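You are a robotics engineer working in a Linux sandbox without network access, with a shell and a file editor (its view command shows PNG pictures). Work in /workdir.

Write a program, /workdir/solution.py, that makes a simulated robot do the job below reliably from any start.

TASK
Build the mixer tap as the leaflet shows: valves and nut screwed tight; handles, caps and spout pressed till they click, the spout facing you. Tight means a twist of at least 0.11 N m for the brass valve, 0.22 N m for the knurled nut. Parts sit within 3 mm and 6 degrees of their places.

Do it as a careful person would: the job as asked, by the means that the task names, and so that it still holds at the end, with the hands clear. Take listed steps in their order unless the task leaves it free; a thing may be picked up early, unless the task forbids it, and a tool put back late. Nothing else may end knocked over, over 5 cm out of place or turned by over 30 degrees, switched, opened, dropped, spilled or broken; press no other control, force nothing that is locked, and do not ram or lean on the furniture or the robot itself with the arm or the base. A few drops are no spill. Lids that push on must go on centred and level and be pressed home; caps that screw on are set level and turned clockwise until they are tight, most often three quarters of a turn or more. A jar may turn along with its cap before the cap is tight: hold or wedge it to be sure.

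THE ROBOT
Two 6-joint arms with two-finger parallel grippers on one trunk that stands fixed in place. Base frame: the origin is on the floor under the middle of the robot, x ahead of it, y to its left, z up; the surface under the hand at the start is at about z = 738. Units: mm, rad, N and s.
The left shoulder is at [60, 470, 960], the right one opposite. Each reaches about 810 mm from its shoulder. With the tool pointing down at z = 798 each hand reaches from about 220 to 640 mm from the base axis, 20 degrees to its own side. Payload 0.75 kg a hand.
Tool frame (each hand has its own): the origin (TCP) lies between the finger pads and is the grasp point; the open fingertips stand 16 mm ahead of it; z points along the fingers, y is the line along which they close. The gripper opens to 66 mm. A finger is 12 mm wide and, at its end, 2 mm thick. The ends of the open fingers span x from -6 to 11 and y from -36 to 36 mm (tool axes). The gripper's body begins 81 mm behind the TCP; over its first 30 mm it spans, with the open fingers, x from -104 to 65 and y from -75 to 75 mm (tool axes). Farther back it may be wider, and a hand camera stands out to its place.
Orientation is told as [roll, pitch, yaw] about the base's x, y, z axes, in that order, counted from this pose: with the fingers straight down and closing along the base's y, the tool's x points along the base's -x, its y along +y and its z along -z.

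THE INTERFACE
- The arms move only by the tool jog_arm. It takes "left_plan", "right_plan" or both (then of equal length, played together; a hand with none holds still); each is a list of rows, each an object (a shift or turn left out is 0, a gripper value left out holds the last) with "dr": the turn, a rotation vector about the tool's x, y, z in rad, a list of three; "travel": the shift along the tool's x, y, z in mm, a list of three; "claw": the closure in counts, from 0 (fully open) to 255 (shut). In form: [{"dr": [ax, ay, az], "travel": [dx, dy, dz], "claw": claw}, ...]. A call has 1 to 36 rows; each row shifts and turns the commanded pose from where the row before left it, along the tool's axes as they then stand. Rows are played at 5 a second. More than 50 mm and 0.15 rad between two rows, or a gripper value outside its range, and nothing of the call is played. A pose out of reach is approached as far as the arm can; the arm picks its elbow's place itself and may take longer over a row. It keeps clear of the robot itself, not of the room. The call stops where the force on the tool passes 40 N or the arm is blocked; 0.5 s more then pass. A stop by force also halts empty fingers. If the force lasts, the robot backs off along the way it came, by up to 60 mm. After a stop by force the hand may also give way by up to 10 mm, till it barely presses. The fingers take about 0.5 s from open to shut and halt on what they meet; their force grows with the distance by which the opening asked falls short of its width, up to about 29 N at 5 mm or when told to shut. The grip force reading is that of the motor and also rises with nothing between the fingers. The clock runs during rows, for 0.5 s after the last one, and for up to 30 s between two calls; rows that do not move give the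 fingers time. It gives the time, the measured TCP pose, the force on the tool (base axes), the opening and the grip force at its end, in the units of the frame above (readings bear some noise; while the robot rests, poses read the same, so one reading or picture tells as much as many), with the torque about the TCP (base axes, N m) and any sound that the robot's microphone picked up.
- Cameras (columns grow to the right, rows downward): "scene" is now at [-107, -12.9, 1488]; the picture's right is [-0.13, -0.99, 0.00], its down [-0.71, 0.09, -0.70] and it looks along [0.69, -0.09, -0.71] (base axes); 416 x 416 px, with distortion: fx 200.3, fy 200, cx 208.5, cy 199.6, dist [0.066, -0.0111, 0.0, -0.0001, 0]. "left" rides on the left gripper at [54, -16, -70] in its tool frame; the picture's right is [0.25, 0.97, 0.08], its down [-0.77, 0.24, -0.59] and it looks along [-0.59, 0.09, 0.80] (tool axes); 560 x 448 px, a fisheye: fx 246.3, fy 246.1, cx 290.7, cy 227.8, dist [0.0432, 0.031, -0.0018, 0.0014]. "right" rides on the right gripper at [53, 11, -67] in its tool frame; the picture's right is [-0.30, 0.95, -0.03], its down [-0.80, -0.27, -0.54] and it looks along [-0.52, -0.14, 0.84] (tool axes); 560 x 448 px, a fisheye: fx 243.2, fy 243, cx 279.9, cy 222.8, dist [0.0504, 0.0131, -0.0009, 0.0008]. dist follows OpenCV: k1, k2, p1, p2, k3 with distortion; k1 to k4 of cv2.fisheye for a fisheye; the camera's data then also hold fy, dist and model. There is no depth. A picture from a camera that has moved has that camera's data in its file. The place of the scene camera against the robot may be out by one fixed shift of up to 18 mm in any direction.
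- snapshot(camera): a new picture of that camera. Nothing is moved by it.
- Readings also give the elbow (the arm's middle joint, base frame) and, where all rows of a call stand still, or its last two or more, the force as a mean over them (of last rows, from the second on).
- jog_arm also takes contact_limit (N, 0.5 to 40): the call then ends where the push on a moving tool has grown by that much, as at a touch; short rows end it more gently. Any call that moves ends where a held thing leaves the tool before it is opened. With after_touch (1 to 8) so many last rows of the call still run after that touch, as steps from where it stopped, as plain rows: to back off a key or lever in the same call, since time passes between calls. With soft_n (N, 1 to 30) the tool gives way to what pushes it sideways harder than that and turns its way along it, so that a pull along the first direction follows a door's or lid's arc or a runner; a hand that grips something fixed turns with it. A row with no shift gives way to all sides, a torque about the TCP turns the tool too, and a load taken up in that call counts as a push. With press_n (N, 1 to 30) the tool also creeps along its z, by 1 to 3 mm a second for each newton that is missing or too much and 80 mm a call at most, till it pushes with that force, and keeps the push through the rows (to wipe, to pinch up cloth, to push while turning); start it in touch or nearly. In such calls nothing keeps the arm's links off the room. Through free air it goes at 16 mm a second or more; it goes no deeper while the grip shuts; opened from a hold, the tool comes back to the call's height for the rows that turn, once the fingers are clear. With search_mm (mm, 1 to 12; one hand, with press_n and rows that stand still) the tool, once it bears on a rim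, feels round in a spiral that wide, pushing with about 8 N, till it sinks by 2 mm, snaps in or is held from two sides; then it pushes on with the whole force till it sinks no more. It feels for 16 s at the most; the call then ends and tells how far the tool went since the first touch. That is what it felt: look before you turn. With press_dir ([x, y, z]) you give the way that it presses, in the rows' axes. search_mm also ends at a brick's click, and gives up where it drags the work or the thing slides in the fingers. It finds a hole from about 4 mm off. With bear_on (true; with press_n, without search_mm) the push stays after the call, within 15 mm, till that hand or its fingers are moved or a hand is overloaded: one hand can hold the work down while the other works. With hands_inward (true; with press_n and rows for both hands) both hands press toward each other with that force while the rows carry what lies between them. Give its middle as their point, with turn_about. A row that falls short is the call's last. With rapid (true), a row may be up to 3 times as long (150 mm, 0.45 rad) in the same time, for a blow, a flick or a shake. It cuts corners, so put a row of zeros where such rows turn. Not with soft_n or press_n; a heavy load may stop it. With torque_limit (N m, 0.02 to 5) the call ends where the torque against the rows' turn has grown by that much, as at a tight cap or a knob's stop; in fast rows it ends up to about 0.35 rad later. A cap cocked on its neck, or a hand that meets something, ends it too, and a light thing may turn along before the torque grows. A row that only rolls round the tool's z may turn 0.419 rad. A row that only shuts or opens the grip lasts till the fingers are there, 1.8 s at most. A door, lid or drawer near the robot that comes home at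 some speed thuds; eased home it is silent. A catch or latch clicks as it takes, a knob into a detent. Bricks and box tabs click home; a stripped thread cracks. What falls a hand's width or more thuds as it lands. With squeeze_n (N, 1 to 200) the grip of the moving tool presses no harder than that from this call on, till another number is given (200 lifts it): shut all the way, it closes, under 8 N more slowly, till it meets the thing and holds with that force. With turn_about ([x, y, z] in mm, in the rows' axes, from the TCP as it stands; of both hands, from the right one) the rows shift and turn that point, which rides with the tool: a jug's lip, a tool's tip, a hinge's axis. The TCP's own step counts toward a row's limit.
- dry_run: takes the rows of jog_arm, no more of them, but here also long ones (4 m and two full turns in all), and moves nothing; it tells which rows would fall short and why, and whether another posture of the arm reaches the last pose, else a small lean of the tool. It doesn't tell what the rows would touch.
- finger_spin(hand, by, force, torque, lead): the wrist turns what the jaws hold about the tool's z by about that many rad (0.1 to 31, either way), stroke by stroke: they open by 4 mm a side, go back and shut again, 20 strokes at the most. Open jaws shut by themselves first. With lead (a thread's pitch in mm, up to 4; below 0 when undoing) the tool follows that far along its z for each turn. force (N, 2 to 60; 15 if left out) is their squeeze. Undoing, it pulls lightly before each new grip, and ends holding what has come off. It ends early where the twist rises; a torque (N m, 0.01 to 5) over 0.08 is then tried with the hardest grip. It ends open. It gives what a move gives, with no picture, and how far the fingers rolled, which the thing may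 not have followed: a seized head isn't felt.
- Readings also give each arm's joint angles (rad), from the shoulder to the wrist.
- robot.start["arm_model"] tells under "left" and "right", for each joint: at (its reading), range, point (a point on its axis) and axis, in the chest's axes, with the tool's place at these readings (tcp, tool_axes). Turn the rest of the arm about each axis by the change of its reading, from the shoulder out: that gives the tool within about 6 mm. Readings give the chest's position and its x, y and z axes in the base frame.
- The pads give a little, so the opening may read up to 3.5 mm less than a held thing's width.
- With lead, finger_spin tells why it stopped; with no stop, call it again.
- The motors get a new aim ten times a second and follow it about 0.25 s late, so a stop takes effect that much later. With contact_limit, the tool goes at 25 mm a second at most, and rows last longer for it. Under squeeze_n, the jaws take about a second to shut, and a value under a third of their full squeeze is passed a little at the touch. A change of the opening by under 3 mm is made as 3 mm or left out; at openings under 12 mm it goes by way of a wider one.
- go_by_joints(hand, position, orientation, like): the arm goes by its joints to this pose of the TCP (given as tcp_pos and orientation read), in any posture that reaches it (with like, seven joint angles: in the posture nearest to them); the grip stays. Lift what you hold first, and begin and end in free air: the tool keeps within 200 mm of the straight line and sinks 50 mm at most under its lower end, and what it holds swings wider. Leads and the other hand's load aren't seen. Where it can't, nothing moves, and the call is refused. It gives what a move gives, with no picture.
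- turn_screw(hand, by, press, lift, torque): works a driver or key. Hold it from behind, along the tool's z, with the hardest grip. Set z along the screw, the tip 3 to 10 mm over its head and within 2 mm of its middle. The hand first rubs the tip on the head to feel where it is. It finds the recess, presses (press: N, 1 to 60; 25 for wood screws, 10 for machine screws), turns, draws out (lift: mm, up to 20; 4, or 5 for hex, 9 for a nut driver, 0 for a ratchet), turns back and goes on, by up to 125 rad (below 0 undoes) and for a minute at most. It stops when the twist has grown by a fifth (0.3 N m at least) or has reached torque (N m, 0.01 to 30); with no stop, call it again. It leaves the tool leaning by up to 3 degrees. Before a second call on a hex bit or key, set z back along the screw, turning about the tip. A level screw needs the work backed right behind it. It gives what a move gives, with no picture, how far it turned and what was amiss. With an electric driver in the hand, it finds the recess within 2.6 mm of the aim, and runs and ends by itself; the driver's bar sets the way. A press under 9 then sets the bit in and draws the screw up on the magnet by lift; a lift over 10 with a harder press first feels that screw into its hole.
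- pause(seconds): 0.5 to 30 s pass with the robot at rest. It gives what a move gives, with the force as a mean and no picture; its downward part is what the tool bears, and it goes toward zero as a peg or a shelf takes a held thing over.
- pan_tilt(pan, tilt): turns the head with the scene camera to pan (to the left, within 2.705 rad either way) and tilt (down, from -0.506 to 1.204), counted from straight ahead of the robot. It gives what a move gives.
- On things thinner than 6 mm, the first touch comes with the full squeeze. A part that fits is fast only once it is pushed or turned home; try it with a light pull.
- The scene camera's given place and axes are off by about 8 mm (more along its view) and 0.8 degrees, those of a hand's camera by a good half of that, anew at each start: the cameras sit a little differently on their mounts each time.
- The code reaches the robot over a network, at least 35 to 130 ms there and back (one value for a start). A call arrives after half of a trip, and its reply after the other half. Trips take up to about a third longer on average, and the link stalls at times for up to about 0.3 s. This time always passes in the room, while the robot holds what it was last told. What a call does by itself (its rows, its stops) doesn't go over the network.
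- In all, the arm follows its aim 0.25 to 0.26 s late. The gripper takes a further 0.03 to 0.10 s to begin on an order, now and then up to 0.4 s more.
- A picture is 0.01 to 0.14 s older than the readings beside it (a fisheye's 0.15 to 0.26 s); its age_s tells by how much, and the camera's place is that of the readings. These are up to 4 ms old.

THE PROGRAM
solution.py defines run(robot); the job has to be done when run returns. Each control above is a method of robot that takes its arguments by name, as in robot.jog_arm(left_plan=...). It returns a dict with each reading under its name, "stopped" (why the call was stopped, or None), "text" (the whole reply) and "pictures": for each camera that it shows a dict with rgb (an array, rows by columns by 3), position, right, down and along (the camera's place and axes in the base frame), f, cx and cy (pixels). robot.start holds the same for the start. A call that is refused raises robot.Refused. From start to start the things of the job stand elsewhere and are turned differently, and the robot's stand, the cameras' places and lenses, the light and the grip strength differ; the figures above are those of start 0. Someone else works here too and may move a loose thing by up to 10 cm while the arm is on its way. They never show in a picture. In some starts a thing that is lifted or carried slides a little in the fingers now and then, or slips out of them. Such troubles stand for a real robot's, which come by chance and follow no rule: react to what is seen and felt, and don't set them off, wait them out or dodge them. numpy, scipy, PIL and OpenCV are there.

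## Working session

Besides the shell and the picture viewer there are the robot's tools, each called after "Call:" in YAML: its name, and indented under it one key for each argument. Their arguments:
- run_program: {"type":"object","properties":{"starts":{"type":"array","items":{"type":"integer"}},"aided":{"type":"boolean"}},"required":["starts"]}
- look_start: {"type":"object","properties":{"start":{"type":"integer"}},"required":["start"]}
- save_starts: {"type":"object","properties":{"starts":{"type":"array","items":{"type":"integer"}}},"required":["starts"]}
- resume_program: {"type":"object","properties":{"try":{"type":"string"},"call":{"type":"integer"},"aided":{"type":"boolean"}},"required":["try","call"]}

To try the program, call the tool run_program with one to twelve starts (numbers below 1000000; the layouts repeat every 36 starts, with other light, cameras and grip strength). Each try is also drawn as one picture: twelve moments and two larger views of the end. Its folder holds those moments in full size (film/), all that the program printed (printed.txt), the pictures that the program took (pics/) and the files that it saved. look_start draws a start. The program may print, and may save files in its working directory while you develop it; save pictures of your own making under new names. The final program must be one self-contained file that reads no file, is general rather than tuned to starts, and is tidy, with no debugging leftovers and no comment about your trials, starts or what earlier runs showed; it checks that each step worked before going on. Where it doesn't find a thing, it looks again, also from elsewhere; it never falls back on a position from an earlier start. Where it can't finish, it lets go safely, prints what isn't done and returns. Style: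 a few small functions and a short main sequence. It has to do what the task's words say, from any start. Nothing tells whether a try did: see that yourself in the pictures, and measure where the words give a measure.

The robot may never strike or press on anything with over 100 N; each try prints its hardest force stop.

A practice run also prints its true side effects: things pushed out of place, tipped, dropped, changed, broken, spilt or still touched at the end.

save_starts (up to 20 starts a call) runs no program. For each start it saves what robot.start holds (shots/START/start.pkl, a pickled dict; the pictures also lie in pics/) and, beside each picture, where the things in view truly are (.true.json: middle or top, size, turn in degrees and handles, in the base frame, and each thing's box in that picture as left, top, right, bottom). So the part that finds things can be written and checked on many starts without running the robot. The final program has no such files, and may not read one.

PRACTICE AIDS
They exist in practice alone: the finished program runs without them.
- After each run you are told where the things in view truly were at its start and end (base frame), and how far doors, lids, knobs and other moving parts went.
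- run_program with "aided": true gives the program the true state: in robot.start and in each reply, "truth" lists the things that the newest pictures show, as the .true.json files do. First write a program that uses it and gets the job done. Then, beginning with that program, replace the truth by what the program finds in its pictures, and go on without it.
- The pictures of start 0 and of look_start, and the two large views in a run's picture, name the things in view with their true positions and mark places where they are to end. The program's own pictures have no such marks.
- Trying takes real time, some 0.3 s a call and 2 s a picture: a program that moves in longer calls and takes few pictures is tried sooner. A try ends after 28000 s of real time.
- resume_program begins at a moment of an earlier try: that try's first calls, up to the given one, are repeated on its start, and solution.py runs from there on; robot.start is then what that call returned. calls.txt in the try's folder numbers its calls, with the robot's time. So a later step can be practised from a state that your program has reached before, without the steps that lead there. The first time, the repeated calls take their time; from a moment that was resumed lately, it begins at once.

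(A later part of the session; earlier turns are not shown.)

```bash
cd /workdir && cat src/i_assembly.py
```

```text
# ---------------------------------------------------------------- building the tap

def seats_of(world, kind, x):
    """The poses on the body in which a part may be set down."""
    return [world.at(x, 0, KINDS[kind].rest) @ rz(i * pi / 12) for i in range(4 if kind == "valve" else 1)]


def fetch(world, kind, colour, x):
    """Take a part so that it can go on its seat; if need be, lay it down elsewhere first."""
    for _ in range(4):
        parts = [arm.held for arm in world.arms if arm.held] or world.loose(kind, colour)
        seats = [world.body @ seat for seat in seats_of(world, kind, x)]
        carry = min((best_carry(world, part, beginnings(world, part), seats) for part in parts),
                    key=lambda carry: min(carry.cost, 99) + norm((carry.part.frame - seats[0])[:2, 3]) / 50)
        if carry.cost < np.inf:
            seat = inv(world.body) @ carry.frame
            pick(world, carry)
            return carry.arm, seat
        put_down(world, best_relay(world, carry.part, seats))
    raise Failed(f"the {kind} can't be brought to its seat")


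def insert(world, arm, seat):
    """Set the held part into its seat with a light touch, trying round it where it meets the rim."""
    kind = KINDS[arm.held.kind]
    depth, off = (kind.entry - kind.rest) * world.scale, (0, 0)

    def goal(height):
        return at(*off, height) @ world.body @ seat @ inv(arm.hold)

    world.travel(arm, goal(depth + 35))
    arm.clicked = False
    for attempt in range(12):
        off = around(1, 0.7 * np.sqrt(attempt), phase=2.4 * attempt)[0, :2]
        watch(world, arm, lambda: arm.run_in(goal(depth + 14), goal(depth + 5)))
        arm.settle(goal(depth + 14), goal(depth + 4), 0.9)
        height = lower(arm, goal, depth, 0)
        if height < max(2, depth / 2) or arm.clicked:
            break
        arm.move(at(0, 0, 30) @ arm.tool, 4, push=0)
    else:
        raise Failed(f"the {arm.held.kind} does not go in")
    for _ in range(3 if kind.sides <= 4 else 0):
        watch(world, arm)
        if arm.clicked or abs(yaw_of(goal(0) @ inv(arm.tool))) < 0.035:
            break
        arm.move(goal(height + 1), 4, push=0)


def push_home(arm, most):
    """Push down harder and harder, till it clicks or has sunk that far."""
    start = arm.tool
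    for push in (5, 8, 11, 14, 17, 20, 23, 26, 29, 32):
        sunk = (start - arm.tool)[2, 3]
        if arm.clicked or arm.stopped or sunk > most or arm.force[2] > 36:
            return
        arm.move(at(0, 0, -sunk) @ start, push=push)


def inspect(world, arm, part):
    """Look at a part on the tap, in doubt from more sides; tells the height of its foot."""
    views, seat = [], part.seat
    for yaw in (None, -1, 1):
        tool = yaw and viewpoint(world, arm, apply(world.body @ seat, (0, 0, KINDS[part.kind].height)), 50, yaw)
        if tool is not None:
            world.travel(arm, tool)
        views.append(world.look(arm))
        part.frame = world.body @ seat
        if refit(world, part, views, (0.03, 0.03, 0.05, 0.7, 0.7, 3)) > 0.33 and seat_of(world, part) is not None:
            part.seat = seat_of(world, part)
            part.frame = world.body @ part.seat
            return part.seat[2, 3] / world.scale
    part.seat = None
    raise Failed(f"the {part.kind} is not in its seat")


def arm_over(world, part):
    return min(world.arms, key=lambda arm: norm(part.frame[:3, 3] - arm.shoulder))


def screw(world, part):
    """Turn a part clockwise, stroke by stroke, until it is tight."""
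    kind, arm = KINDS[part.kind], arm_over(world, part)
    height, width = kind.grips[0]
    width *= np.cos(pi / kind.sides)
    grips = [pinching(world.at(0, 0, height), i * pi / 3) @ at(PINCH[0], 0, 0) for i in range(6)]
    grip = min(grips, key=lambda grip: abs((arm.inverse(part.frame @ grip) - arm.bias)[5] + 2.35))

    def goal(rise):
        return at(0, 0, rise) @ world.body @ part.seat @ grip

    arm.open()
    world.travel(arm, goal(50))
    world.look(arm)
    arm.run_in(goal(35), goal(20))
    world.look(arm)
    loose = None
    for _ in range(12):
        arm.settle(goal(10), goal(0), 1)
        arm.shut()
        if not -4.5 < arm.width - width * world.scale < 3.5:
            raise Failed(f"the fingers missed the {part.kind}")
        arm.move(arm.tool, push=3)
        first = arm.angles[5]
        arm.roll(0.3, 0.1, torque_limit=0.12)
        loose = np.clip(arm.twist, 0, 0.2) if loose is None else loose
        if not arm.stopped:
            arm.roll(2.55 - arm.aim[5], 0.145, torque_limit=0.12)
        for _ in range(10 if arm.stopped else 0):
            if arm.twist < loose + kind.twist:
                arm.roll(0.035, 0.1)
        part.fast = arm.twist > loose + kind.twist
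        turned = arm.angles[5] - first
        sunk = min(1.8 * turned / (2 * pi), part.seat[2, 3] - kind.level * world.scale)
        part.seat = at(0, 0, -sunk) @ part.seat @ rz(-turned)
        arm.open()
        if part.fast:
            break
        back = (arm.angles[5] + 2.9) // (pi / 3) * pi / 3
        arm.relax()
        arm.roll(-back, 0.4)
        grip = grip @ rz(-back)
    arm.move(at(0, 0, 45) @ arm.tool)
    arm.anchor()
    return arm


def press(world, part):
    """Press on a part's top with the fingertips."""
    kind, arm = KINDS[part.kind], arm_over(world, part)
    grips = np.array([world.at(0, 0, kind.height) @ rz(i * pi / 6) @ ry(lean) @ DOWN @ at(-3.5, 0, -16)
                      for i in range(12) for lean in (0, 0.15)])
    grip = grips[strain(arm, part.frame @ grips).argmin()]

    def goal(height):
        return at(0, 0, height) @ part.frame @ grip

    arm.open(kind.press_width * world.scale)
    world.travel(arm, goal(35))
    world.look(arm)
    arm.settle(goal(16), goal(5), 0.9)
    arm.clicked = False
    arm.run_in(goal(16), goal(-1), push=0)
    push_home(arm, part.seat[2, 3] - kind.level * world.scale + 3)
    sunk = np.clip((goal(0) - arm.tool)[2, 3], 0, part.seat[2, 3] - kind.level * world.scale)
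    part.seat, part.fast = at(0, 0, -sunk) @ part.seat, True
    arm.relax()
    arm.move(at(0, 0, 35) @ arm.tool)
    arm.anchor()
    arm.open()
    return arm


def mount(world, name, colour, x):
    """One step of the leaflet: put the part on, make it fast and check it."""
    kind = KINDS[name]
    part = next((part for part in world.parts
                 if part.kind == name and part.seat is not None and abs(part.seat[0, 3] - x) < 20), None)
    if part and name == "spout" and not part.fast:
        part.seat = part = None
    if part is None:
        arm, seat = fetch(world, name, colour, x)
        part = arm.held
        insert(world, arm, seat)
        if kind.clicks:
            push_home(arm, 8)
        release(world, arm)
        part.seat, part.fast = seat, kind.clicks and arm.clicked
        inspect(world, arm, part)
    if not part.fast and (kind.twist or kind.press_width):
        level = inspect(world, screw(world, part) if kind.twist else press(world, part), part)
        part.fast &= level < kind.level + 3
    if not part.fast and (kind.clicks or kind.rest > kind.level):
        raise Failed(f"the {name} is not home")


def back_off(world):
    """Free both hands of whatever they touch, keeping only a part that is truly held."""
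    for arm in world.arms:
        arm.relax()
        arm.held, arm.busy = arm.held if arm.width > 3 else None, False
        if norm((arm.tool - arm.home)[:3, 3]) > 60:
            if not arm.held:
                arm.open(arm.width + 12)
            arm.move(at(0, 0, 40) @ arm.tool if arm.held else arm.tool @ at(0, 0, -40), push=0)
        arm.anchor()


def unload(world, *but):
    """Lay down what the hands hold, but for the named kinds."""
    for arm in world.arms:
        if arm.held and arm.held.kind not in but:
            set_aside(world, arm.held, world.body, Shape())


def tried(world, job, *details):
    """Whether a job worked."""
    try:
        job(world, *details)
    except (Failed, world.robot.Refused) as trouble:
        print(f"Trouble: {trouble}.")
        return False
    return True


def persist(world, job, *details):
    """Do a job; where it fails, free the hands, look round afresh and try again. Tells whether it got done."""
    for attempt in range(1, 8):
        if tried(world, job, *details):
            return True
        tried(world, back_off)
        if not tried(world, unload, "spout"):
            tried(world, back_off)
        tried(world, look_round, attempt)
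    return False


def prepare(world):
    """Find everything, and note where the board lies."""
    for arm in world.arms:
        calibrate(arm)
    for attempt in range(4):
        if tried(world, look_round, attempt) and len(world.parts) == len(STEPS):
            world.berth = world.board
            return
        back_off(world)
    raise Failed("not all parts are in sight")


def run(robot):
    world, left = World(robot), list(STEPS)
    if tried(world, prepare):
        if persist(world, swing_spout) and persist(world, face_front):
            while left and persist(world, mount, *left[0]):
                left.pop(0)
        persist(world, unload)
        persist(world, put_back)
    tried(world, World.park)
    if left:
        print("Not mounted:", ", ".join(name for name, _, _ in left))
```

```bash
cd /workdir && cat src/a_geometry.py src/b_shapes.py src/c_pictures.py
```

```text
"""Build the mixer tap.

The board, the body and the parts are found by fitting their outlines to the pictures. The same
fits tell how far each arm's joint readings are off. Sizes are nominal: they are multiplied by one
common scale, which is measured as well. Units are mm, rad and N; poses are 4 x 4 matrices.
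"""
from collections import Counter
from copy import copy
from dataclasses import dataclass, replace
from itertools import combinations, product

import cv2
import numpy as np
from numpy import pi
from numpy.linalg import inv, norm
from scipy.spatial import ConvexHull
from scipy.spatial.transform import Rotation


class Failed(Exception):
    """A step did not work."""


# ---------------------------------------------------------------- poses

def pose(vector):
    """The pose with this rotation vector and shift."""
    out = np.eye(4)
    out[:3, :3] = cv2.Rodrigues(np.array(vector[:3], float))[0]
    out[:3, 3] = vector[3:]
    return out


def at(x, y, z):
    return pose([0, 0, 0, x, y, z])


def rx(angle):
    return pose([angle, 0, 0, 0, 0, 0])


def ry(angle):
    return pose([0, angle, 0, 0, 0, 0])


def rz(angle):
    return pose([0, 0, angle, 0, 0, 0])


def scaled(scale):
    return np.diag([scale, scale, scale, 1.0])


def turn_of(frame):
    return Rotation.from_matrix(frame[:3, :3]).as_rotvec()


def yaw_of(frame):
    return np.arctan2(frame[1, 0], frame[0, 0])


def wrap(angle):
    return (angle + pi) % (2 * pi) - pi


def apply(frame, points):
    return np.asarray(points) @ frame[:3, :3].T + frame[:3, 3]


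def between(start, end, share):
    """The pose that lies this share of the straight way from start to end."""
    return at(*(end - start)[:3, 3] * share) @ start @ pose([*turn_of(inv(start) @ end) * share, 0, 0, 0])


DOWN = ry(pi)
# ---------------------------------------------------------------- shapes

class Shape:
    """Convex solids and samples of their edges.

    A solid is (planes, middle, radius). A sample is a point, a tangent and two normals: it is
    part of the outline unless both normals face the eye or both face away.
    """

    def __init__(self, edges=(), solids=()):
        self.edges = np.reshape(edges, (-1, 4, 3))
        self.solids = list(solids)

    def __add__(self, other):
        return Shape(np.vstack([self.edges, other.edges]), self.solids + other.solids)

    def moved(self, frame):
        scale, back = norm(frame[:3, 0]), inv(frame)
        edges = self.edges @ frame[:3, :3].T
        edges[:, 0] += frame[:3, 3]
        return Shape(edges, [(planes @ back * scale, apply(frame, middle), radius * scale)
                             for planes, middle, radius in self.solids])

    def hides(self, points, eye):
        hidden = np.zeros(len(points), bool)
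        length = norm(eye - points, axis=1)
        ray = (eye - points) / length[:, None]
        for planes, middle, radius in self.solids:
            off = eye - middle
            near = np.flatnonzero(off @ off - (ray @ off) ** 2 < radius ** 2)
            if len(near):
                rate = ray[near] @ planes[:, :3].T + 1e-9
                cut = -(points[near] @ planes[:, :3].T + planes[:, 3] + 0.2) / rate
                leave = np.where(rate > 0, cut, length[near, None]).min(1)
                hidden[near] |= np.where(rate < 0, cut, 0).max(1) < leave
        return hidden

    def outline(self, eye):
        facing = ((eye - self.edges[:, :1]) * self.edges[:, 2:]).sum(2)
        edges = self.edges[facing.prod(1) <= 0]
        return edges[~self.hides(edges[:, 0], eye)]

    def distance(self, points, most=30):
        """How far each point is at least from the solids."""
        gap = np.full(len(points), float(most))
        low, high = points.min(0), points.max(0)
        for planes, middle, radius in self.solids:
            if norm(middle - middle.clip(low, high)) < radius + most:
                near = ((points - middle) ** 2).sum(1) < (radius + most) ** 2
                outside = (points[near] @ planes[:, :3].T + planes[:, 3]).max(1)
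                gap[near] = np.minimum(gap[near], outside)
        return gap


def solid(corners):
    corners = np.array(corners, float)
    middle = (corners.min(0) + corners.max(0)) / 2
    planes = np.unique(ConvexHull(corners).equations.round(4), axis=0)
    return Shape(solids=[(planes, middle, norm(corners - middle, axis=1).max())])


def line(start, end, step=4):
    way = np.subtract(end, start)
    count = max(1, int(norm(way) / step))
    return Shape([[start + way * (i + 0.5) / count, way / norm(way), 0 * way, 0 * way]
                  for i in range(count)])


def join(shapes):
    return sum(shapes, Shape())


def loop(corners, z, step=5):
    return join(line((*a, z), (*b, z), step) for a, b in zip(corners, np.roll(corners, 1, 0)))


def oblong(x, y, half_x, half_y):
    return np.array([(-1, -1), (1, -1), (1, 1), (-1, 1)]) * (half_x, half_y) + (x, y)


def slab(corners, low, high, step):
    return solid([(*c, z) for c in corners for z in (low, high)]) + loop(corners, high, step)


def prism(corners, low, high, step):
    uprights = join(line((*c, low), (*c, high)) for c in corners)
    return slab(corners, low, high, step) + loop(corners, low, step) + uprights


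def around(count, radius=1.0, z=0.0, phase=0.0):
    angle = np.arange(count) * 2 * pi / count + phase
    return np.c_[radius * np.cos(angle), radius * np.sin(angle), np.full(count, z)]


def rim(radius, z):
    count = int(np.clip(2.4 * radius, 14, 40))
    none = around(count, 0)
    return Shape(np.stack([around(count, radius, z), around(count, phase=pi / 2), none, none], 1))


def turned(profile, step=3.5):
    """A convex solid of revolution with its side lines, from pairs of radius and height."""
    points, samples = np.array([(radius, 0, z) for radius, z in profile], float), []
    normals = np.cross((0, 1, 0), np.diff(points, axis=0))
    for start, end, normal in zip(points, points[1:], normals):
        samples += [(point, way, apply(rz(-pi / 32), normal), apply(rz(pi / 32), normal))
                    for point, way, _, _ in line(start, end, step).edges]
    samples += [(point, (0, 1, 0), *pair) for point, *pair in zip(points[1:], normals, normals[1:])]
    return (join(Shape(samples).moved(rz(i * pi / 16)) for i in range(32))
            + solid(np.vstack([around(20, radius, z) for radius, z in profile])))


def barrel(radius, low, high):
    return turned([(radius, low), (radius, high)])


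def sleeve(radius, bore, low, high):
    return barrel(radius, low, high) + rim(radius, high) + rim(bore, high)


def board_shape():
    socket = sleeve(16.8, 10.1, 0, 13.5)
    cap_seat = barrel(13.2, 0, 12.2) + rim(13.2, 12.2)
    ring_seat = Shape(solids=barrel(17, 0, 8).solids)
    fixtures = [(socket, -190, 0), (socket, 190, 0), (cap_seat, -270, -95), (cap_seat, 270, -95),
                (ring_seat, -190, -95), (ring_seat, 190, -95),
                (barrel(8.6, 0, 14) + rim(8.6, 14), -275, -10),
                (barrel(16.8, 0, 30) + rim(16.8, 0) + rim(16.8, 30), 345, 20)]
    plate = oblong(0, 0, 390, 150)
    return (slab(plate, -12, 0, 12) + loop(plate, -12, 12)
            + join(shape.moved(at(x, y, 0)) for shape, x, y in fixtures))


def body_shape():
    deck = np.vstack([around(16, 27, phase=-pi / 2)[:9, :2] + (83, 0),
                      [(-100, 27), (-107, 24), (-110, 17), (-110, -17), (-107, -24), (-100, -27)]])
    ends = join(sleeve(13.3, 9.9, 50, 61).moved(at(x, 0, 0)) + loop(oblong(x, -42, 25, 9), 24.8)
                for x in (-80, 80))
    return (prism(oblong(0, 0, 129.8, 54.8), 0.2, 24.3, 7) + slab(deck, 24, 48.7, 8)
            + sleeve(16, 13.2, 50, 84.6) + ends)


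def handle_shape():
    spoke = turned([(3.2, 12), (3.2, 18)], 2) + turned([(3.2, 18), (4.8, 23), (4.8, 25.7), (2.5, 27.6)], 1.5)
    return (sleeve(12, 6.9, 0, 25) + rim(12, 0)
            + join(spoke.moved(rz(i * pi / 2) @ at(0, 0, 14.3) @ ry(pi / 2)) for i in range(4)))


def spout_shape():
    bend = join(barrel(9.1, -7.5, 7.5).moved(at(0, -48, 129.5) @ rx(a) @ at(0, 48, 0))
                for a in (np.arange(10) + 0.5) * pi / 10)
    outlet = barrel(11, 105.5, 122) + rim(11, 105.5) + rim(11, 122) + barrel(9.1, 122, 129.5)
    return (barrel(9.2, 0, 28.5) + rim(9.2, 0) + barrel(13, 28.5, 31.7) + rim(13, 31.7) + rim(9.4, 31.8)
            + barrel(9.1, 31.7, 129.5) + bend + outlet.moved(at(0, -96, 0)))


SHAPES = {
    "board": board_shape(),
    "body": body_shape(),
    "ring": barrel(22.7, 0, 7) + rim(22.7, 0) + rim(22.7, 7) + rim(21.3, 9) + rim(14, 9),
    "valve": (barrel(8.9, 0, 11) + rim(8.7, 0) + prism(around(6, 12.5)[:, :2], 11, 25.5, 3.5)
              + barrel(7.9, 26, 31) + rim(7.9, 31) + barrel(3.9, 31, 54) + rim(3.7, 54)),
    "cover": barrel(18.4, 0, 25) + rim(18.5, 0) + rim(18.4, 25) + rim(15.3, 28) + rim(4.5, 28),
    "bush": (barrel(12.4, 0, 20) + rim(12.4, 0) + rim(9.7, 0) + rim(16, 20)
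             + sleeve(16, 9.7, 20, 28)),
    "nut": barrel(21.3, 0, 22) + rim(21.3, 0) + rim(17, 0) + rim(19.7, 24.5) + rim(10.5, 24.5),
    "handle": handle_shape(),
    "cap": barrel(6, 0, 4.3) + rim(6, 0) + barrel(10.3, 4.3, 12.5) + rim(10.3, 4.3) + rim(10.3, 12.5),
    "spout": spout_shape(),
}

# One finger in the tool frame, with y counted from its pad: two solids and its sharpest edges.
FINGER = [[(8.5, 0, 16), (8.5, 1.8, 16), (-1, 0, 16), (-1, 1.8, 16),
           (-27, 7, -54), (22, 7, -54), (20, 27, -41), (-22, 27, -41)],
          [(16, 19, -23), (18, 33, -28), (22, 42, -42), (24, 42, -85), (24, 7, -85),
           (-30, 7, -85), (-30, 42, -85), (-27, 7, -50), (-22, 40, -42), (-17, 19, -23)]]
FINGER_SOLID = join(solid(corners) for corners in FINGER)
FINGER_BACK = line((8.7, 2.6, 14), (17.1, 20.5, -27))
FINGER_PAD = line((7.5, 0.1, 15.9), (0, -0.2, 15.1), 1.8) + line((-1.6, 0, 14), (-26.1, 6.9, -53.9))


def finger_frames(width):
    return [np.diag([1.0, side, 1, 1]) @ at(0, width / 2, 0) for side in (-1, 1)]
# ---------------------------------------------------------------- fitting outlines to pictures

def sample(image, pixels, how=cv2.INTER_LINEAR):
    where = pixels.astype("f4").reshape(len(pixels), -1, 2)
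    return cv2.remap(image, where, None, how).reshape(pixels.shape[:-1] + image.shape[2:])


class View:
    """A picture, the pose of its camera and the shape of whatever rides in front of that."""

    def __init__(self, picture):
        self.lens = picture
        self.image = cv2.GaussianBlur(picture["rgb"].astype("f4"), (0, 0), 0.6)
        axes = np.transpose([picture["right"], picture["down"], picture["along"]])
        self.frame = pose([*turn_of(axes), *picture["position"]])
        self.cover = Shape()
        self.edge_maps = {}

    @property
    def eye(self):
        return self.frame[:3, 3]

    def project(self, points):
        """The pixels of points in the camera's frame."""
        lens, k = self.lens, self.lens["dist"]
        off = np.hypot(points[..., 0], points[..., 1]) + 1e-9
        r = np.arctan2(off, points[..., 2])
        if lens["model"] != "fisheye":
            r, k = np.tan(r.clip(0, 1.05)), (k[0], k[1], k[4], 0)
        s = r * r
        r = r * (1 + s * (k[0] + s * (k[1] + s * (k[2] + s * k[3]))))
        return points[..., :2] * (r / off)[..., None] * (lens["f"], lens["fy"]) + (lens["cx"], lens["cy"])

    def shows(self, points, others=Shape()):
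        local = apply(inv(self.frame), points)
        pixels = self.project(local)
        shown = ((pixels > 4) & (pixels < np.subtract(self.image.shape[1::-1], 5))).all(1)
        shown &= local[:, 2] > 0.47 * norm(local, axis=1)
        shown[shown] = ~(self.cover + others).hides(points[shown], self.eye)
        return shown

    def values(self, image, points):
        """What an image of this view holds at these points."""
        return sample(image, self.project(apply(inv(self.frame), points)))

    def outline(self, shape, frame, others=Shape()):
        """The samples of a shape's edges that this picture should show."""
        edges = shape.outline(apply(inv(frame), self.eye))
        return edges[self.shows(apply(frame, edges[:, 0]), others)]

    def edge_map(self, blur):
        """Strength and doubled direction of the edge at each pixel."""
        if blur not in self.edge_maps:
            image = cv2.GaussianBlur(np.log(self.image + 15), (0, 0), blur)
            gx, gy = cv2.Sobel(image, -1, 1, 0) * blur, cv2.Sobel(image, -1, 0, 1) * blur
            field = np.stack([(gx * gx - gy * gy).sum(2), 2 * (gx * gy).sum(2)], 2)
            self.edge_maps[blur] = field / (norm(field, axis=2, keepdims=True) + 0.7)
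        return self.edge_maps[blur]

    def crossings(self, pixels, normals, reach):
        """Offsets and strengths (0 to 1) of the four best edges along each normal."""
        steps = np.arange(-reach - 1.5, reach + 1.6, 0.5)
        beside = np.array([-1.5, 0, 1.5])[:, None] * (normals[:, None, None, ::-1] * (1, -1))
        across = pixels[:, None] + steps[:, None] * normals[:, None]
        strip = sample(self.image, across[:, :, None] + beside, cv2.INTER_CUBIC)
        strip /= strip.mean((1, 2, 3), keepdims=True) + 15
        jump = (strip[:, 4:] - strip[:, :-4]).mean(2)
        size = np.sqrt(jump.mean(2) ** 2 + 4 * jump.var(2))
        askew = np.abs((strip[:, 3:-3, 2] - strip[:, 3:-3, 0]).mean(2))
        before, here, after = size[:, :-2], size[:, 1:-1], size[:, 2:]
        peak = (here > before) & (here >= after)
        strength = peak * (here - 0.47 * askew).clip(0) ** 2
        offset = steps[3:-3] + peak * (before - after) / np.minimum(before + after - 2 * here, -1e-6) / 4
        best = np.argsort(-strength, 1)[:, :4]
        return (np.take_along_axis(offset, best, 1),
                np.take_along_axis(strength / (strength + 0.15 ** 2), best, 1))


class Fit:
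    """Finds the numbers x for which outlines fall on the edges in pictures.

    outlines holds pairs of a view and edge samples; frames(x) gives for each pair the samples'
    frame as seen from the camera. mean and spread (a covariance) are what is known beforehand.
    """

    def __init__(self, outlines, frames, mean, spread):
        self.outlines, self.frames = outlines, frames
        self.mean, self.spread = np.array(mean, float), spread
        self.x, self.covariance = self.mean, spread
        self.found = [np.zeros(len(edges)) for _, edges in outlines]

    @property
    def support(self):
        """The share of the samples that lie on an edge."""
        return sum(f.sum() for f in self.found) / (sum(map(len, self.found)) + 5)

    def linear(self, x):
        frames = np.array([self.frames(x + d) for d in 1e-4 * np.eye(len(x) + 1, len(x), -1)])
        for i, (view, edges) in enumerate(self.outlines):
            if len(edges):
                turned = edges[:, 0] @ frames[:, i, :3, :3].transpose(0, 2, 1)
                pixels = view.project(turned + frames[:, i, None, :3, 3])
                along = view.project(apply(frames[0, i], edges[:, 0] + 0.2 * edges[:, 1])) - pixels[0]
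                normals = along[:, ::-1] * (1, -1) / (norm(along, axis=1, keepdims=True) + 1e-12)
                yield i, view, pixels[0], normals, (pixels[1:] - pixels[0]) / 1e-4

    def thinned(self):
        """The same fit, with just one of the samples that fall on each spot of a picture."""
        outlines = list(self.outlines)
        for i, view, pixels, _, _ in self.linear(self.mean):
            outlines[i] = view, outlines[i][1][np.unique(pixels // 3 @ (1, 1000), return_index=True)[1]]
        return Fit(outlines, self.frames, self.mean, self.spread)

    def guesses(self, count, blur):
        """Random draws of x, the best matching first, and how well they match."""
        draws = np.random.default_rng(0).standard_normal((count, len(self.mean)))
        draws = (draws @ np.linalg.cholesky(self.spread).T).astype("f4")
        score, total = np.zeros(count), 5
        for _, view, pixels, normals, slopes in self.linear(self.mean):
            some = slice(None, None, 1 + len(pixels) // 150)
            (nx, ny), slopes = normals[some].T, slopes[:, some].astype("f4")
            seen = sample(view.edge_map(blur), pixels[some].astype("f4") + np.tensordot(draws, slopes, 1))
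            score += seen.reshape(count, -1) @ np.c_[nx * nx - ny * ny, 2 * nx * ny].astype("f4").ravel()
            total += len(nx)
        order = np.argsort(-score)
        return self.mean + draws[order], score[order] / total

    def refine(self, x, reaches=(8, 4, 2)):
        known = inv(self.spread)
        for reach in reaches:
            rows = [(np.full(len(pixels), i), (slopes * normals).sum(2).T,
                     *view.crossings(pixels, normals, reach))
                    for i, view, pixels, normals, slopes in self.linear(x)]
            if not rows:
                return self
            owner, slope, offset, strength = map(np.concatenate, zip(*rows))
            step = np.zeros(len(x))
            for sigma in np.geomspace(0.6, 0.25, 6) * reach:
                miss = offset - (slope @ step)[:, None]
                weight = strength * np.exp(-0.5 * (miss / sigma) ** 2)
                weight /= (weight.sum(1, keepdims=True) + 0.15) * 6 * sigma ** 2
                certainty = slope.T @ (slope * weight.sum(1)[:, None]) + known
                pull = slope.T @ (weight * miss).sum(1) + known @ (self.mean - x - step)
                step += np.linalg.solve(certainty, pull)
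            x = x + step
        found = (np.sqrt(strength) * np.exp(-0.5 * miss ** 2)).max(1)
        self.x, self.covariance = x, inv((certainty + certainty.T) / 2)
        self.found = [found[owner == i] for i in range(len(self.outlines))]
        return self

    def search(self, count, tries=4, blur=2.0, reaches=(8, 4, 2)):
        """The best of the fits that start from the best guesses."""
        starts = [self.mean, *self.guesses(count, blur)[0][:tries]]
        fits = [Fit(self.outlines, self.frames, self.mean, self.spread).refine(x, reaches) for x in starts]
        return max(fits, key=lambda fit: fit.support)


def spread_of(*sigmas):
    return np.diag(np.square(np.hstack(sigmas)))


def fit_mount(views, widths, mount):
    """Where a hand's camera truly sits, from pictures of its own fingers."""
    outlines = []
    for view, width in zip(views, widths):
        for frame in finger_frames(width):
            pad_shows = apply(inv(frame), mount[:3, 3])[1] < -10
            finger = FINGER_BACK + FINGER_PAD if pad_shows else FINGER_BACK
            outlines.append((view, finger.moved(frame).edges))
    fit = Fit(outlines, lambda x: [inv(mount @ pose(x))] * len(outlines), np.zeros(6),
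              spread_of([0.007] * 3, 3, 3, 8)).search(20000, 8)
    return mount @ pose(fit.x), fit.support
```

```bash
cd /workdir && cat src/d_arm.py src/e_world.py
```

```text
# ---------------------------------------------------------------- arms

UPPER_ARM, FOREARM, WRIST = (59.55, 0, 300), 300, 199.7
JOINT_RANGE = np.array([(-2.5, 2.5), (-0.9, 1.17), (0.42, 2.7), (-2.2, 2.2), (0.3, 2.12), (-3, 3)])
JOINT_STIFFNESS = 170e3
WIDEST = 66
REST = {"travel": [0, 0, 0]}


def lattice(xs, ys, zs):
    return np.array(list(product(xs, ys, zs)), float)


GRIPPER_POINTS = np.vstack([lattice(np.linspace(-27, 25, 5), np.linspace(-76, 76, 11), (-97, -73)),
                            lattice(np.linspace(-104, -44, 5), (-24, -8, 8, 24), (-135, -115, -95)),
                            lattice((38, 53, 68), np.linspace(-30, 30, 5), (-82, -58)),
                            lattice((-38, 0, 38), (-38, 0, 38), (-130, -165, -200, -235))])
TRUNK = solid(lattice((0, 180), (-700, 700), (600, 836)))
FOREARM_POINTS = lattice([28], (-28, 0, 28), range(75, 301, 25))
FINGER_POINTS = np.unique(np.vstack([np.linspace(a, b, 7) for a, b in combinations(FINGER[0], 2)]
                                    + [FINGER[1]]).round(), axis=0)


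def hand_points(width):
    return np.vstack([GRIPPER_POINTS] + [apply(f, FINGER_POINTS) for f in finger_frames(width)])


class Arm:
    """One arm. Its true joint angles are the readings plus a bias that the pictures reveal.

    The joints stick, so each is aimed ahead of its goal by the friction in the way it is to move.
    """

    def __init__(self, robot, side):
        self.robot, self.side = robot, side
        self.sign = 1 if side == "left" else -1
        self.shoulder = np.array([60.0, 470 * self.sign, 960])
        self.home = at(270, 470 * self.sign, 1020) @ DOWN
        self.bias, self.trim, self.lead = np.zeros(6), np.zeros((2, 6)), np.zeros(6)
        self.held, self.hold, self.busy, self.clicked = None, np.eye(4), False, False
        self.read(robot.start)
        self.aim = self.angles
        self.mount = inv(self.tool) @ View(robot.start["pictures"][side]).frame

    @property
    def joints(self):
        return self.angles + self.bias

    @property
    def tool(self):
        return self.forward(self.joints)

    def elbow(self, q):
        return pose([0, 0, q[0], *self.shoulder]) @ ry(q[1]) @ pose([0, q[2], 0, *UPPER_ARM])

    def forward(self, q):
        return self.elbow(q) @ pose([0, 0, q[3], 0, 0, FOREARM]) @ ry(q[4]) @ pose([0, 0, q[5], 0, 0, WRIST])

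    def hull(self, q, points):
        """Where these points of the tool frame and the forearm's underside are."""
        return np.vstack([apply(self.forward(q), points), apply(self.elbow(q), FOREARM_POINTS)])

    def gaps(self, q, points, obstacles, most=20):
        """The hull's distances from the obstacles and, by the readings, from the robot's own trunk."""
        return np.minimum(obstacles.distance(self.hull(q, points), most),
                          TRUNK.distance(self.hull(q - self.bias, points), most))

    def inverse(self, tool):
        """The joint angles for a pose, or for a stack of poses."""
        x, y, z = np.moveaxis(tool[..., :3, 3] - WRIST * tool[..., :3, 2] - self.shoulder, -1, 0)
        upper, kink = norm(UPPER_ARM), np.arctan2(UPPER_ARM[0], UPPER_ARM[2])
        bend = np.arccos(np.clip((x * x + y * y + z * z - upper ** 2 - FOREARM ** 2)
                                 / (2 * upper * FOREARM), -1, 1))
        swing = np.arctan2(y, x)
        lean = (np.arctan2(np.hypot(x, y), z)
                - np.arctan2(FOREARM * np.sin(bend), upper + FOREARM * np.cos(bend)))
        ahead, left, up, _ = np.moveaxis(tool, (-2, -1), (0, 1))
        level = (ahead + 1j * left) * np.exp(-1j * swing)
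        steep = (up + 1j * level.real) * np.exp(-1j * (lean + bend))
        return np.stack([swing, lean - kink, bend + kink, np.arctan2(level[2].imag, steep[2].imag),
                         np.arccos(steep[2].real.clip(-1, 1)),
                         np.arctan2(steep[1].real, -steep[0].real)], -1)

    def reaches(self, tool):
        q = self.inverse(tool)
        inside = (q - self.bias > JOINT_RANGE[:, 0]) & (q - self.bias < JOINT_RANGE[:, 1])
        return (inside & (np.abs(q) < 3.06)).all(-1)

    def read(self, reply):
        turn = Rotation.from_euler("xyz", reply[f"{self.side}_orientation"]).as_rotvec()
        self.angles = self.inverse(pose([*turn, *reply[f"{self.side}_tcp_pos"]]) @ DOWN)
        self.posture = list(reply[f"{self.side}_joint angles"])
        self.width = reply[f"{self.side}_width"]
        self.force = np.array(reply[f"{self.side}_contact_force"])
        self.twist = reply[f"{self.side}_wrist_torque"][2]
        self.stopped = reply.get("stopped")
        self.clicked |= any(word in reply["text"].partition("heard")[2] for word in ("snap", "click"))
        if self.stopped:
            self.aim = self.angles

    def anchor(self):
        """Command the present pose outright, so that the aim is known. Needs free air."""
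        self.aim = self.angles + self.friction(self.angles)[0]
        aim = self.forward(self.aim) @ DOWN
        angles = Rotation.from_matrix(aim[:3, :3]).as_euler("xyz")
        self.read(self.robot.go_by_joints(hand=self.side, position=list(aim[:3, 3]),
                                          orientation=list(angles), like=self.posture))

    def jog(self, rows, **options):
        for first in range(0, len(rows), 36):
            plan = {f"{self.side}_plan": rows[first:first + 36]}
            self.read(self.robot.jog_arm(**plan, **options))
            if self.stopped:
                return

    def rows_to(self, aim):
        start, end = self.forward(self.aim), self.forward(aim)
        turn, way = turn_of(inv(start) @ end), (inv(start) @ end)[:3, 3]
        count = 1 + int(max(norm(turn) / 0.145, norm(way) / 48))
        self.aim = aim
        return [{"dr": list(turn / count),
                 "travel": list(apply(pose([*(-turn * i / count), 0, 0, 0]), way / count))}
                for i in range(count)]

    def friction(self, q):
        """Middle and half width of the band within which the aim does not move a joint."""
        reach = norm(self.forward(q)[:2, 3] - self.shoulder[:2])
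        return self.trim + np.array([(0, 2 - 0.054 * reach, -4, 0, 0, 0),
                                     (3, 8 + 0.019 * reach, 7, 2, 3.5, 2)]) / 1000

    def give(self, q, push):
        """How far the aim must lie beyond these angles for the tool to push down that hard."""
        height = np.array([self.forward(q + d)[2, 3] for d in 1e-4 * np.eye(7, 6, -1)])
        return push * (height[0] - height[1:]) / 1e-4 / JOINT_STIFFNESS

    def rows_along(self, path, push):
        """Rows that lead through these joint angles, and come to rest."""
        last, rows = self.joints, []
        middle, band = self.friction(last)
        self.lead = ((self.aim - self.angles - middle) / band).clip(-1, 1)
        for q in path:
            middle, band = self.friction(q)
            self.lead, last = (self.lead + (q - last) / 0.001).clip(-1, 1), q
            rows += self.rows_to(q - self.bias + middle + self.lead * band + self.give(q, push))
        return rows + [REST] * 2

    def follow(self, path, push=None):
        """Go through these joint angles. With no push given, the way is free: learn from the miss."""
        self.jog(self.rows_along(path, push or 0))
        if push is None:
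            if self.stopped:
                raise Failed("the arm met something")
            miss = (path[-1] - self.joints).clip(-0.008, 0.008) * (np.abs(self.lead) > 0.9)
            self.trim += 0.3 * miss, np.maximum(0.15 * miss * self.lead, 0.001 - self.friction(path[-1])[1])

    def straight(self, start, end, step):
        count = 1 + int(max(norm((end - start)[:3, 3]), 300 * norm(turn_of(inv(start) @ end))) / step)
        return [self.inverse(between(start, end, (i + 1) / count)) for i in range(count)]

    def move(self, goal, step=8, push=None):
        self.follow(self.straight(self.tool, goal, step), push)

    def run_in(self, start, goal, push=None):
        """Go to start, and from there to the goal with each joint moving steadily one way."""
        first, last = self.inverse(start), self.inverse(goal)
        before = first - np.copysign(0.004, last - first + 1e-4)
        self.follow(self.straight(self.tool, start, 8) + [before, before, first]
                    + self.straight(start, goal, 3), push)

    def settle(self, start, goal, within):
        """Repeat a run-in until it ends that near the goal."""
        for _ in range(4):
            self.run_in(start, goal)
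            miss = apply(goal, (0, 0, 20)) - apply(self.tool, (0, 0, 20))
            if norm(miss * (1, 1, 0.5)) < within:
                return

    def roll(self, angle, step, **options):
        count = 1 + int(abs(angle) / step)
        self.aim = self.aim + (0, 0, 0, 0, 0, angle)
        self.jog([{"dr": [0, 0, angle / count]}] * count, **options)

    def relax(self):
        self.jog(self.rows_to(self.angles + self.friction(self.angles)[0]))

    def open(self, width=WIDEST):
        self.jog([{"claw": int(np.clip((WIDEST - width) / WIDEST * 255, 0, 255))}, REST])

    def shut(self):
        self.open(0)

    def view(self):
        return View(self.robot.snapshot(camera=self.side)["pictures"][self.side])


class Route:
    """Finds joint angles that lead an arm to a goal without touching anything."""

    def __init__(self, arm, points, obstacles, goal):
        self.arm, self.points, self.obstacles = arm, points, obstacles
        self.limits = (JOINT_RANGE + arm.bias[:, None]).T
        self.ends = arm.joints, np.clip(arm.inverse(goal), *self.limits)
        self.top = max(arm.tool[2, 3], goal[2, 3])

    def gap(self, q):
        return self.arm.gaps(q, self.points, self.obstacles).min()

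    def steps(self, first, last):
        way = (self.arm.forward(last) - self.arm.forward(first))[:3, 3]
        return list(np.linspace(first, last, 3 + 2 * int(max(np.abs(last - first).max() / 0.11, norm(way) / 32))))

    def across(self, first, last, least):
        path = self.steps(first, last)
        return all(self.gap(q) > least for q in path) and path[2::2]

    def climb(self, q, rise):
        tool, least = self.arm.forward(q), min(6, self.gap(q) - 1)
        path = np.clip([q] + self.arm.straight(tool, at(0, 0, self.top + rise - tool[2, 3]) @ tool, 20), *self.limits)
        return all(self.gap(q) > least for q in path) and list(path)

    def plain(self):
        """The direct way, or one that leads up, across and down."""
        least = min(17, *(self.gap(q) - 1 for q in self.ends))
        path = least >= 10 and self.across(*self.ends, least)
        for rise in (15, 40, 70, 110, 160, 220):
            if not path:
                up, down = (self.climb(q, rise) for q in self.ends)
                over = up and down and self.across(up[-1], down[-1], 17)
                path = over and up[1:] + over[:-1] + down[::-1]
        return path

    def grow(self, tree, target):
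        """Lengthen the nearest of a tree's paths; gives that path if it gets to the target."""
        path = min(tree, key=lambda path: norm((path[-1] - target) * (5, 5, 4, 2, 2, 1)))
        least = min(17, self.gap(path[0]) - 1)
        for q in self.steps(path[-1], target)[1:]:
            if self.gap(q) <= min(17, least + len(path) / 2):
                return None
            path = path + [q]
            tree.append(path)
        return path

    def winding(self):
        """A way on which two random trees from both ends meet."""
        trees, chance = [[[q]] for q in self.ends], np.random.default_rng(0)
        for i in range(1500):
            via = np.clip(chance.normal(self.ends[i % 2], 0.4), *self.limits)
            if self.arm.forward(via)[2, 3] > self.top:
                out, back = (self.grow(tree, via) for tree in trees)
                if out and back:
                    return out[1:] + back[-2::-1]
        raise Failed("no free way for the arm")
# ---------------------------------------------------------------- the work place

BOARD, SCALE, BODY = slice(12, 16), 16, slice(17, 20)
TABLE = solid(lattice((-900, 900), (-500, 500), (-60, -12)))
LEAFLET = solid([(x, y, z) for x in (-300, 300)
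                 for y, z in ((185, -12), (265, 260), (450, 260), (450, -12))])
HOLDER = (345, 20.5, 2)
SPOUT_SPACE = solid(lattice((-16, 16), (-110, 12), (95, 190)))


@dataclass(eq=False)
class Part:
    """seat is its pose on the body, once it is there; fast tells that it is screwed or pressed home."""
    kind: str
    colour: str
    frame: np.ndarray
    seat: np.ndarray = None
    fast: bool = False


def flat(x, y, z, yaw, scale=1.0):
    return pose([0, 0, yaw, x, y, z]) @ scaled(scale)


def find_flat(view, kind, places, sigmas):
    """The best fit of a level thing near any of these (x, y, z, yaw, scale)."""
    def fit_at(place):
        return Fit([(view, view.outline(SHAPES[kind], flat(*place)))],
                   lambda x: [inv(view.frame) @ flat(*x)], place, spread_of(sigmas))
    guesses = [pair for place in places for pair in list(zip(*fit_at(place).guesses(5000, 1.4)))[:3]]
    guesses.sort(key=lambda pair: -pair[1])
    return max((fit_at(x).refine(x, (5, 3, 2)) for x, _ in guesses[:16]), key=lambda fit: fit.support)


class World:
    """What is known: a Kalman filter over both arms' biases, board, scale and body, and the parts."""

    def __init__(self, robot):
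        self.robot = robot
        self.arms = [Arm(robot, "left"), Arm(robot, "right")]
        self.state = np.zeros(20)
        self.spread = np.zeros((20, 20))
        self.parts = []
        self.berth = None

    @property
    def scale(self):
        return self.state[SCALE]

    @property
    def board(self):
        return flat(*self.state[BOARD])

    @property
    def body(self):
        x, y, yaw = self.state[BODY]
        return flat(x, y, self.board[2, 3], yaw)

    @property
    def table(self):
        return self.board if self.berth is None else self.berth

    def at(self, x, y, z):
        """A shift by nominal lengths."""
        return at(x * self.scale, y * self.scale, z * self.scale)

    def shape(self, kind, frame):
        return SHAPES[kind].moved(frame @ scaled(self.scale))

    def standing(self, *but):
        """The parts that no hand holds, but for the named ones."""
        return [part for part in self.parts if part not in (*but, *(arm.held for arm in self.arms))]

    def loose(self, kind, colour):
        parts = [part for part in self.parts if (part.kind, part.colour) == (kind, colour) and part.seat is None]
        if not parts:
            raise Failed(f"no {kind} is in sight")
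        return parts

    def solids(self, *but):
        """All that stands on the table, but for the named things."""
        things = [(kind, getattr(self, kind)) for kind in ("board", "body") if kind not in but]
        things += [(part.kind, part.frame) for part in self.standing(*but)]
        return Shape(solids=[piece for thing in things for piece in self.shape(*thing).solids])

    def obstacles(self, *but):
        spouts = [SPOUT_SPACE.moved(part.frame) for part in self.standing(*but) if part.kind == "spout"]
        return join([self.solids(*but), (TABLE + LEAFLET).moved(self.table), *spouts])

    def overview(self, attempt):
        """Start afresh: find the board and the body roughly, with the head's camera."""
        if attempt:
            self.robot.pan_tilt(pan=0.25 * np.sin(2.4 * attempt), tilt=0.85)
        view = View(self.robot.snapshot(camera="scene")["pictures"]["scene"])
        places = [(x, y, 750, -pi / 2, 0.96) for x in (380, 480, 580) for y in range(-360, 361, 120)]
        board = find_flat(view, "board", places, (40, 50, 3, 0.1, 0.025))
        x, y, z, _, scale = board.x
        body = find_flat(view, "body", [(x, y, z, i * pi / 12, scale) for i in range(24)],
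                         (60, 90, 0.1, 0.1, 0.001))
        if min(board.support, body.support) < 0.4:
            raise Failed("the board and the body are not in sight")
        bias = [0.018, 0.008, 0.008, 0.045, 0.035, 0.055]
        spread = spread_of(bias, bias, 20, 18, 8, 0.02, 0.025, 20, 18, 0.03)
        spread[[12, 13, 17, 18], [17, 18, 12, 13]] = 380, 310, 380, 310
        self.adopt(np.r_[self.state[:12], board.x, body.x[:2], body.x[3]], spread)
        self.read_labels([view])
        # Till it has been looked for, the spout counts as standing in its holder, to keep the arms off it.
        self.parts = self.parts or [Part("spout", "chrome", self.board @ self.at(*HOLDER))]

    def read_labels(self, views):
        """The body's outline hardly tells front from back, but its red and blue labels do."""
        spots = lattice((-15, -5, 5, 15), (-6, 0, 6), [24.5])
        front = 0
        for view, x, y in product(views, (-80, 80), (-42, 42)):
            points = apply(self.body @ scaled(self.scale), spots + (x, y, 0))
            front += np.sign(x * y) * view.shows(points, self.solids()) @ view.values(view.image, points) @ (1, 0, -1)
        self.adopt(self.state + np.eye(20)[19] * pi * (front < 0), self.spread)

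    def shifted(self, board, body):
        """Take note that the board and the body were moved to about there."""
        state = self.state.copy()
        state[[12, 13, 15]], state[BODY] = [(*frame[:2, 3], yaw_of(frame)) for frame in (board, body)]
        self.adopt(state, self.spread + spread_of(np.zeros(12), 3, 3, 0, 0.01, 0, 4, 4, 0.04))

    def adopt(self, state, spread):
        """Take on a new estimate; the parts on the board and on the body go along."""
        before = inv(self.board)
        self.state, self.spread = state, spread
        for part in self.parts:
            if part.seat is not None:
                part.frame = self.body @ part.seat
            elif (np.abs(apply(before, middle_of(self, part))[:2]) < np.multiply((390, 150), self.scale)).all():
                part.frame = self.board @ before @ part.frame

    def locate(self, arm, view, wide):
        """Work out where a hand's picture was taken, and learn from it. False if it can't."""
        own = slice(0, 6) if arm.side == "left" else slice(6, 12)

        def place(bias):
            tool = arm.forward(arm.angles + bias)
            view.frame = tool @ arm.mount
            view.cover = join(FINGER_SOLID.moved(tool @ frame @ at(dx, dy, 0))
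                              for frame in finger_frames(arm.width) for dx, dy in ((1, 1), (-1, -1)))
            if arm.held:
                view.cover += self.shape(arm.held.kind, tool @ arm.hold @ at(0, 0, -1) @ scaled(1.08))

        def frames(x):
            camera = inv(arm.forward(arm.angles + x[own] + x[20:]) @ arm.mount)
            return [camera @ flat(*x[12:17]), camera @ flat(x[17], x[18], x[14], x[19], x[SCALE])]

        def amiss(found):
            return len(found) > 80 and found.mean() < 0.3

        place(self.state[own])
        outlines = [(view, view.outline(SHAPES[kind], frame @ scaled(self.scale), self.solids(kind)))
                    for kind, frame in (("board", self.board), ("body", self.body))]
        spread = spread_of(np.zeros(12), 0.5, 0.5, 0, 0.001, 0, 1.5, 1.5, 0.01, [0.003] * 3, [0.005] * 3)
        spread[:20, :20] += self.spread
        fit = Fit(outlines, frames, np.r_[self.state, np.zeros(6)], spread)
        fit = fit.search(20000, 6) if wide else fit.search(500, 1)
        for i, shift in enumerate(((22, 22, 0, 0.035, 0, 0, 0, 0), (0, 0, 0, 0, 0, 20, 20, 0.12))):
            if wide and amiss(fit.found[i]):
                loose = spread_of(np.zeros(12), shift, np.zeros(6))
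                moved = Fit(outlines, frames, fit.x, fit.covariance + loose).search(20000, 6)
                fit = Fit(outlines, frames, fit.mean, fit.spread + loose).refine(moved.x)
        view.fit = fit
        if fit.support < 0.4 or any(map(amiss, fit.found)):
            return False
        self.adopt(fit.x[:20], fit.covariance[:20, :20])
        arm.bias = fit.x[own] + fit.x[20:]
        place(arm.bias)
        return True

    def look(self, arm, wide=False):
        view = arm.view()
        view.located = self.locate(arm, view, wide) or (not wide and self.locate(arm, view, True))
        return view

    def load_points(self, arm):
        """Points on the hand and on what it holds, in the tool frame."""
        points = hand_points(arm.width)
        if arm.held:
            edges = self.shape(arm.held.kind, arm.hold).edges
            points = np.vstack([points, edges[::len(edges) // 200 * 2 + 1, 0]])
        return points

    def route(self, arm, goal):
        return Route(arm, self.load_points(arm), self.obstacles(), goal)

    def travel(self, arm, goal):
        """Bring an arm to the goal, after sending the other one out of its way."""
        for other in self.arms:
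            if other is not arm and goal is not arm.home and not other.busy and norm((other.tool - other.home)[:3, 3]) > 60:
                self.travel(other, other.home)
        route = self.route(arm, goal)
        arm.follow(route.plain() or route.winding())

    def park(self):
        for arm in sorted(self.arms, key=lambda arm: norm((arm.tool - arm.home)[:3, 3])):
            self.travel(arm, arm.home)
```

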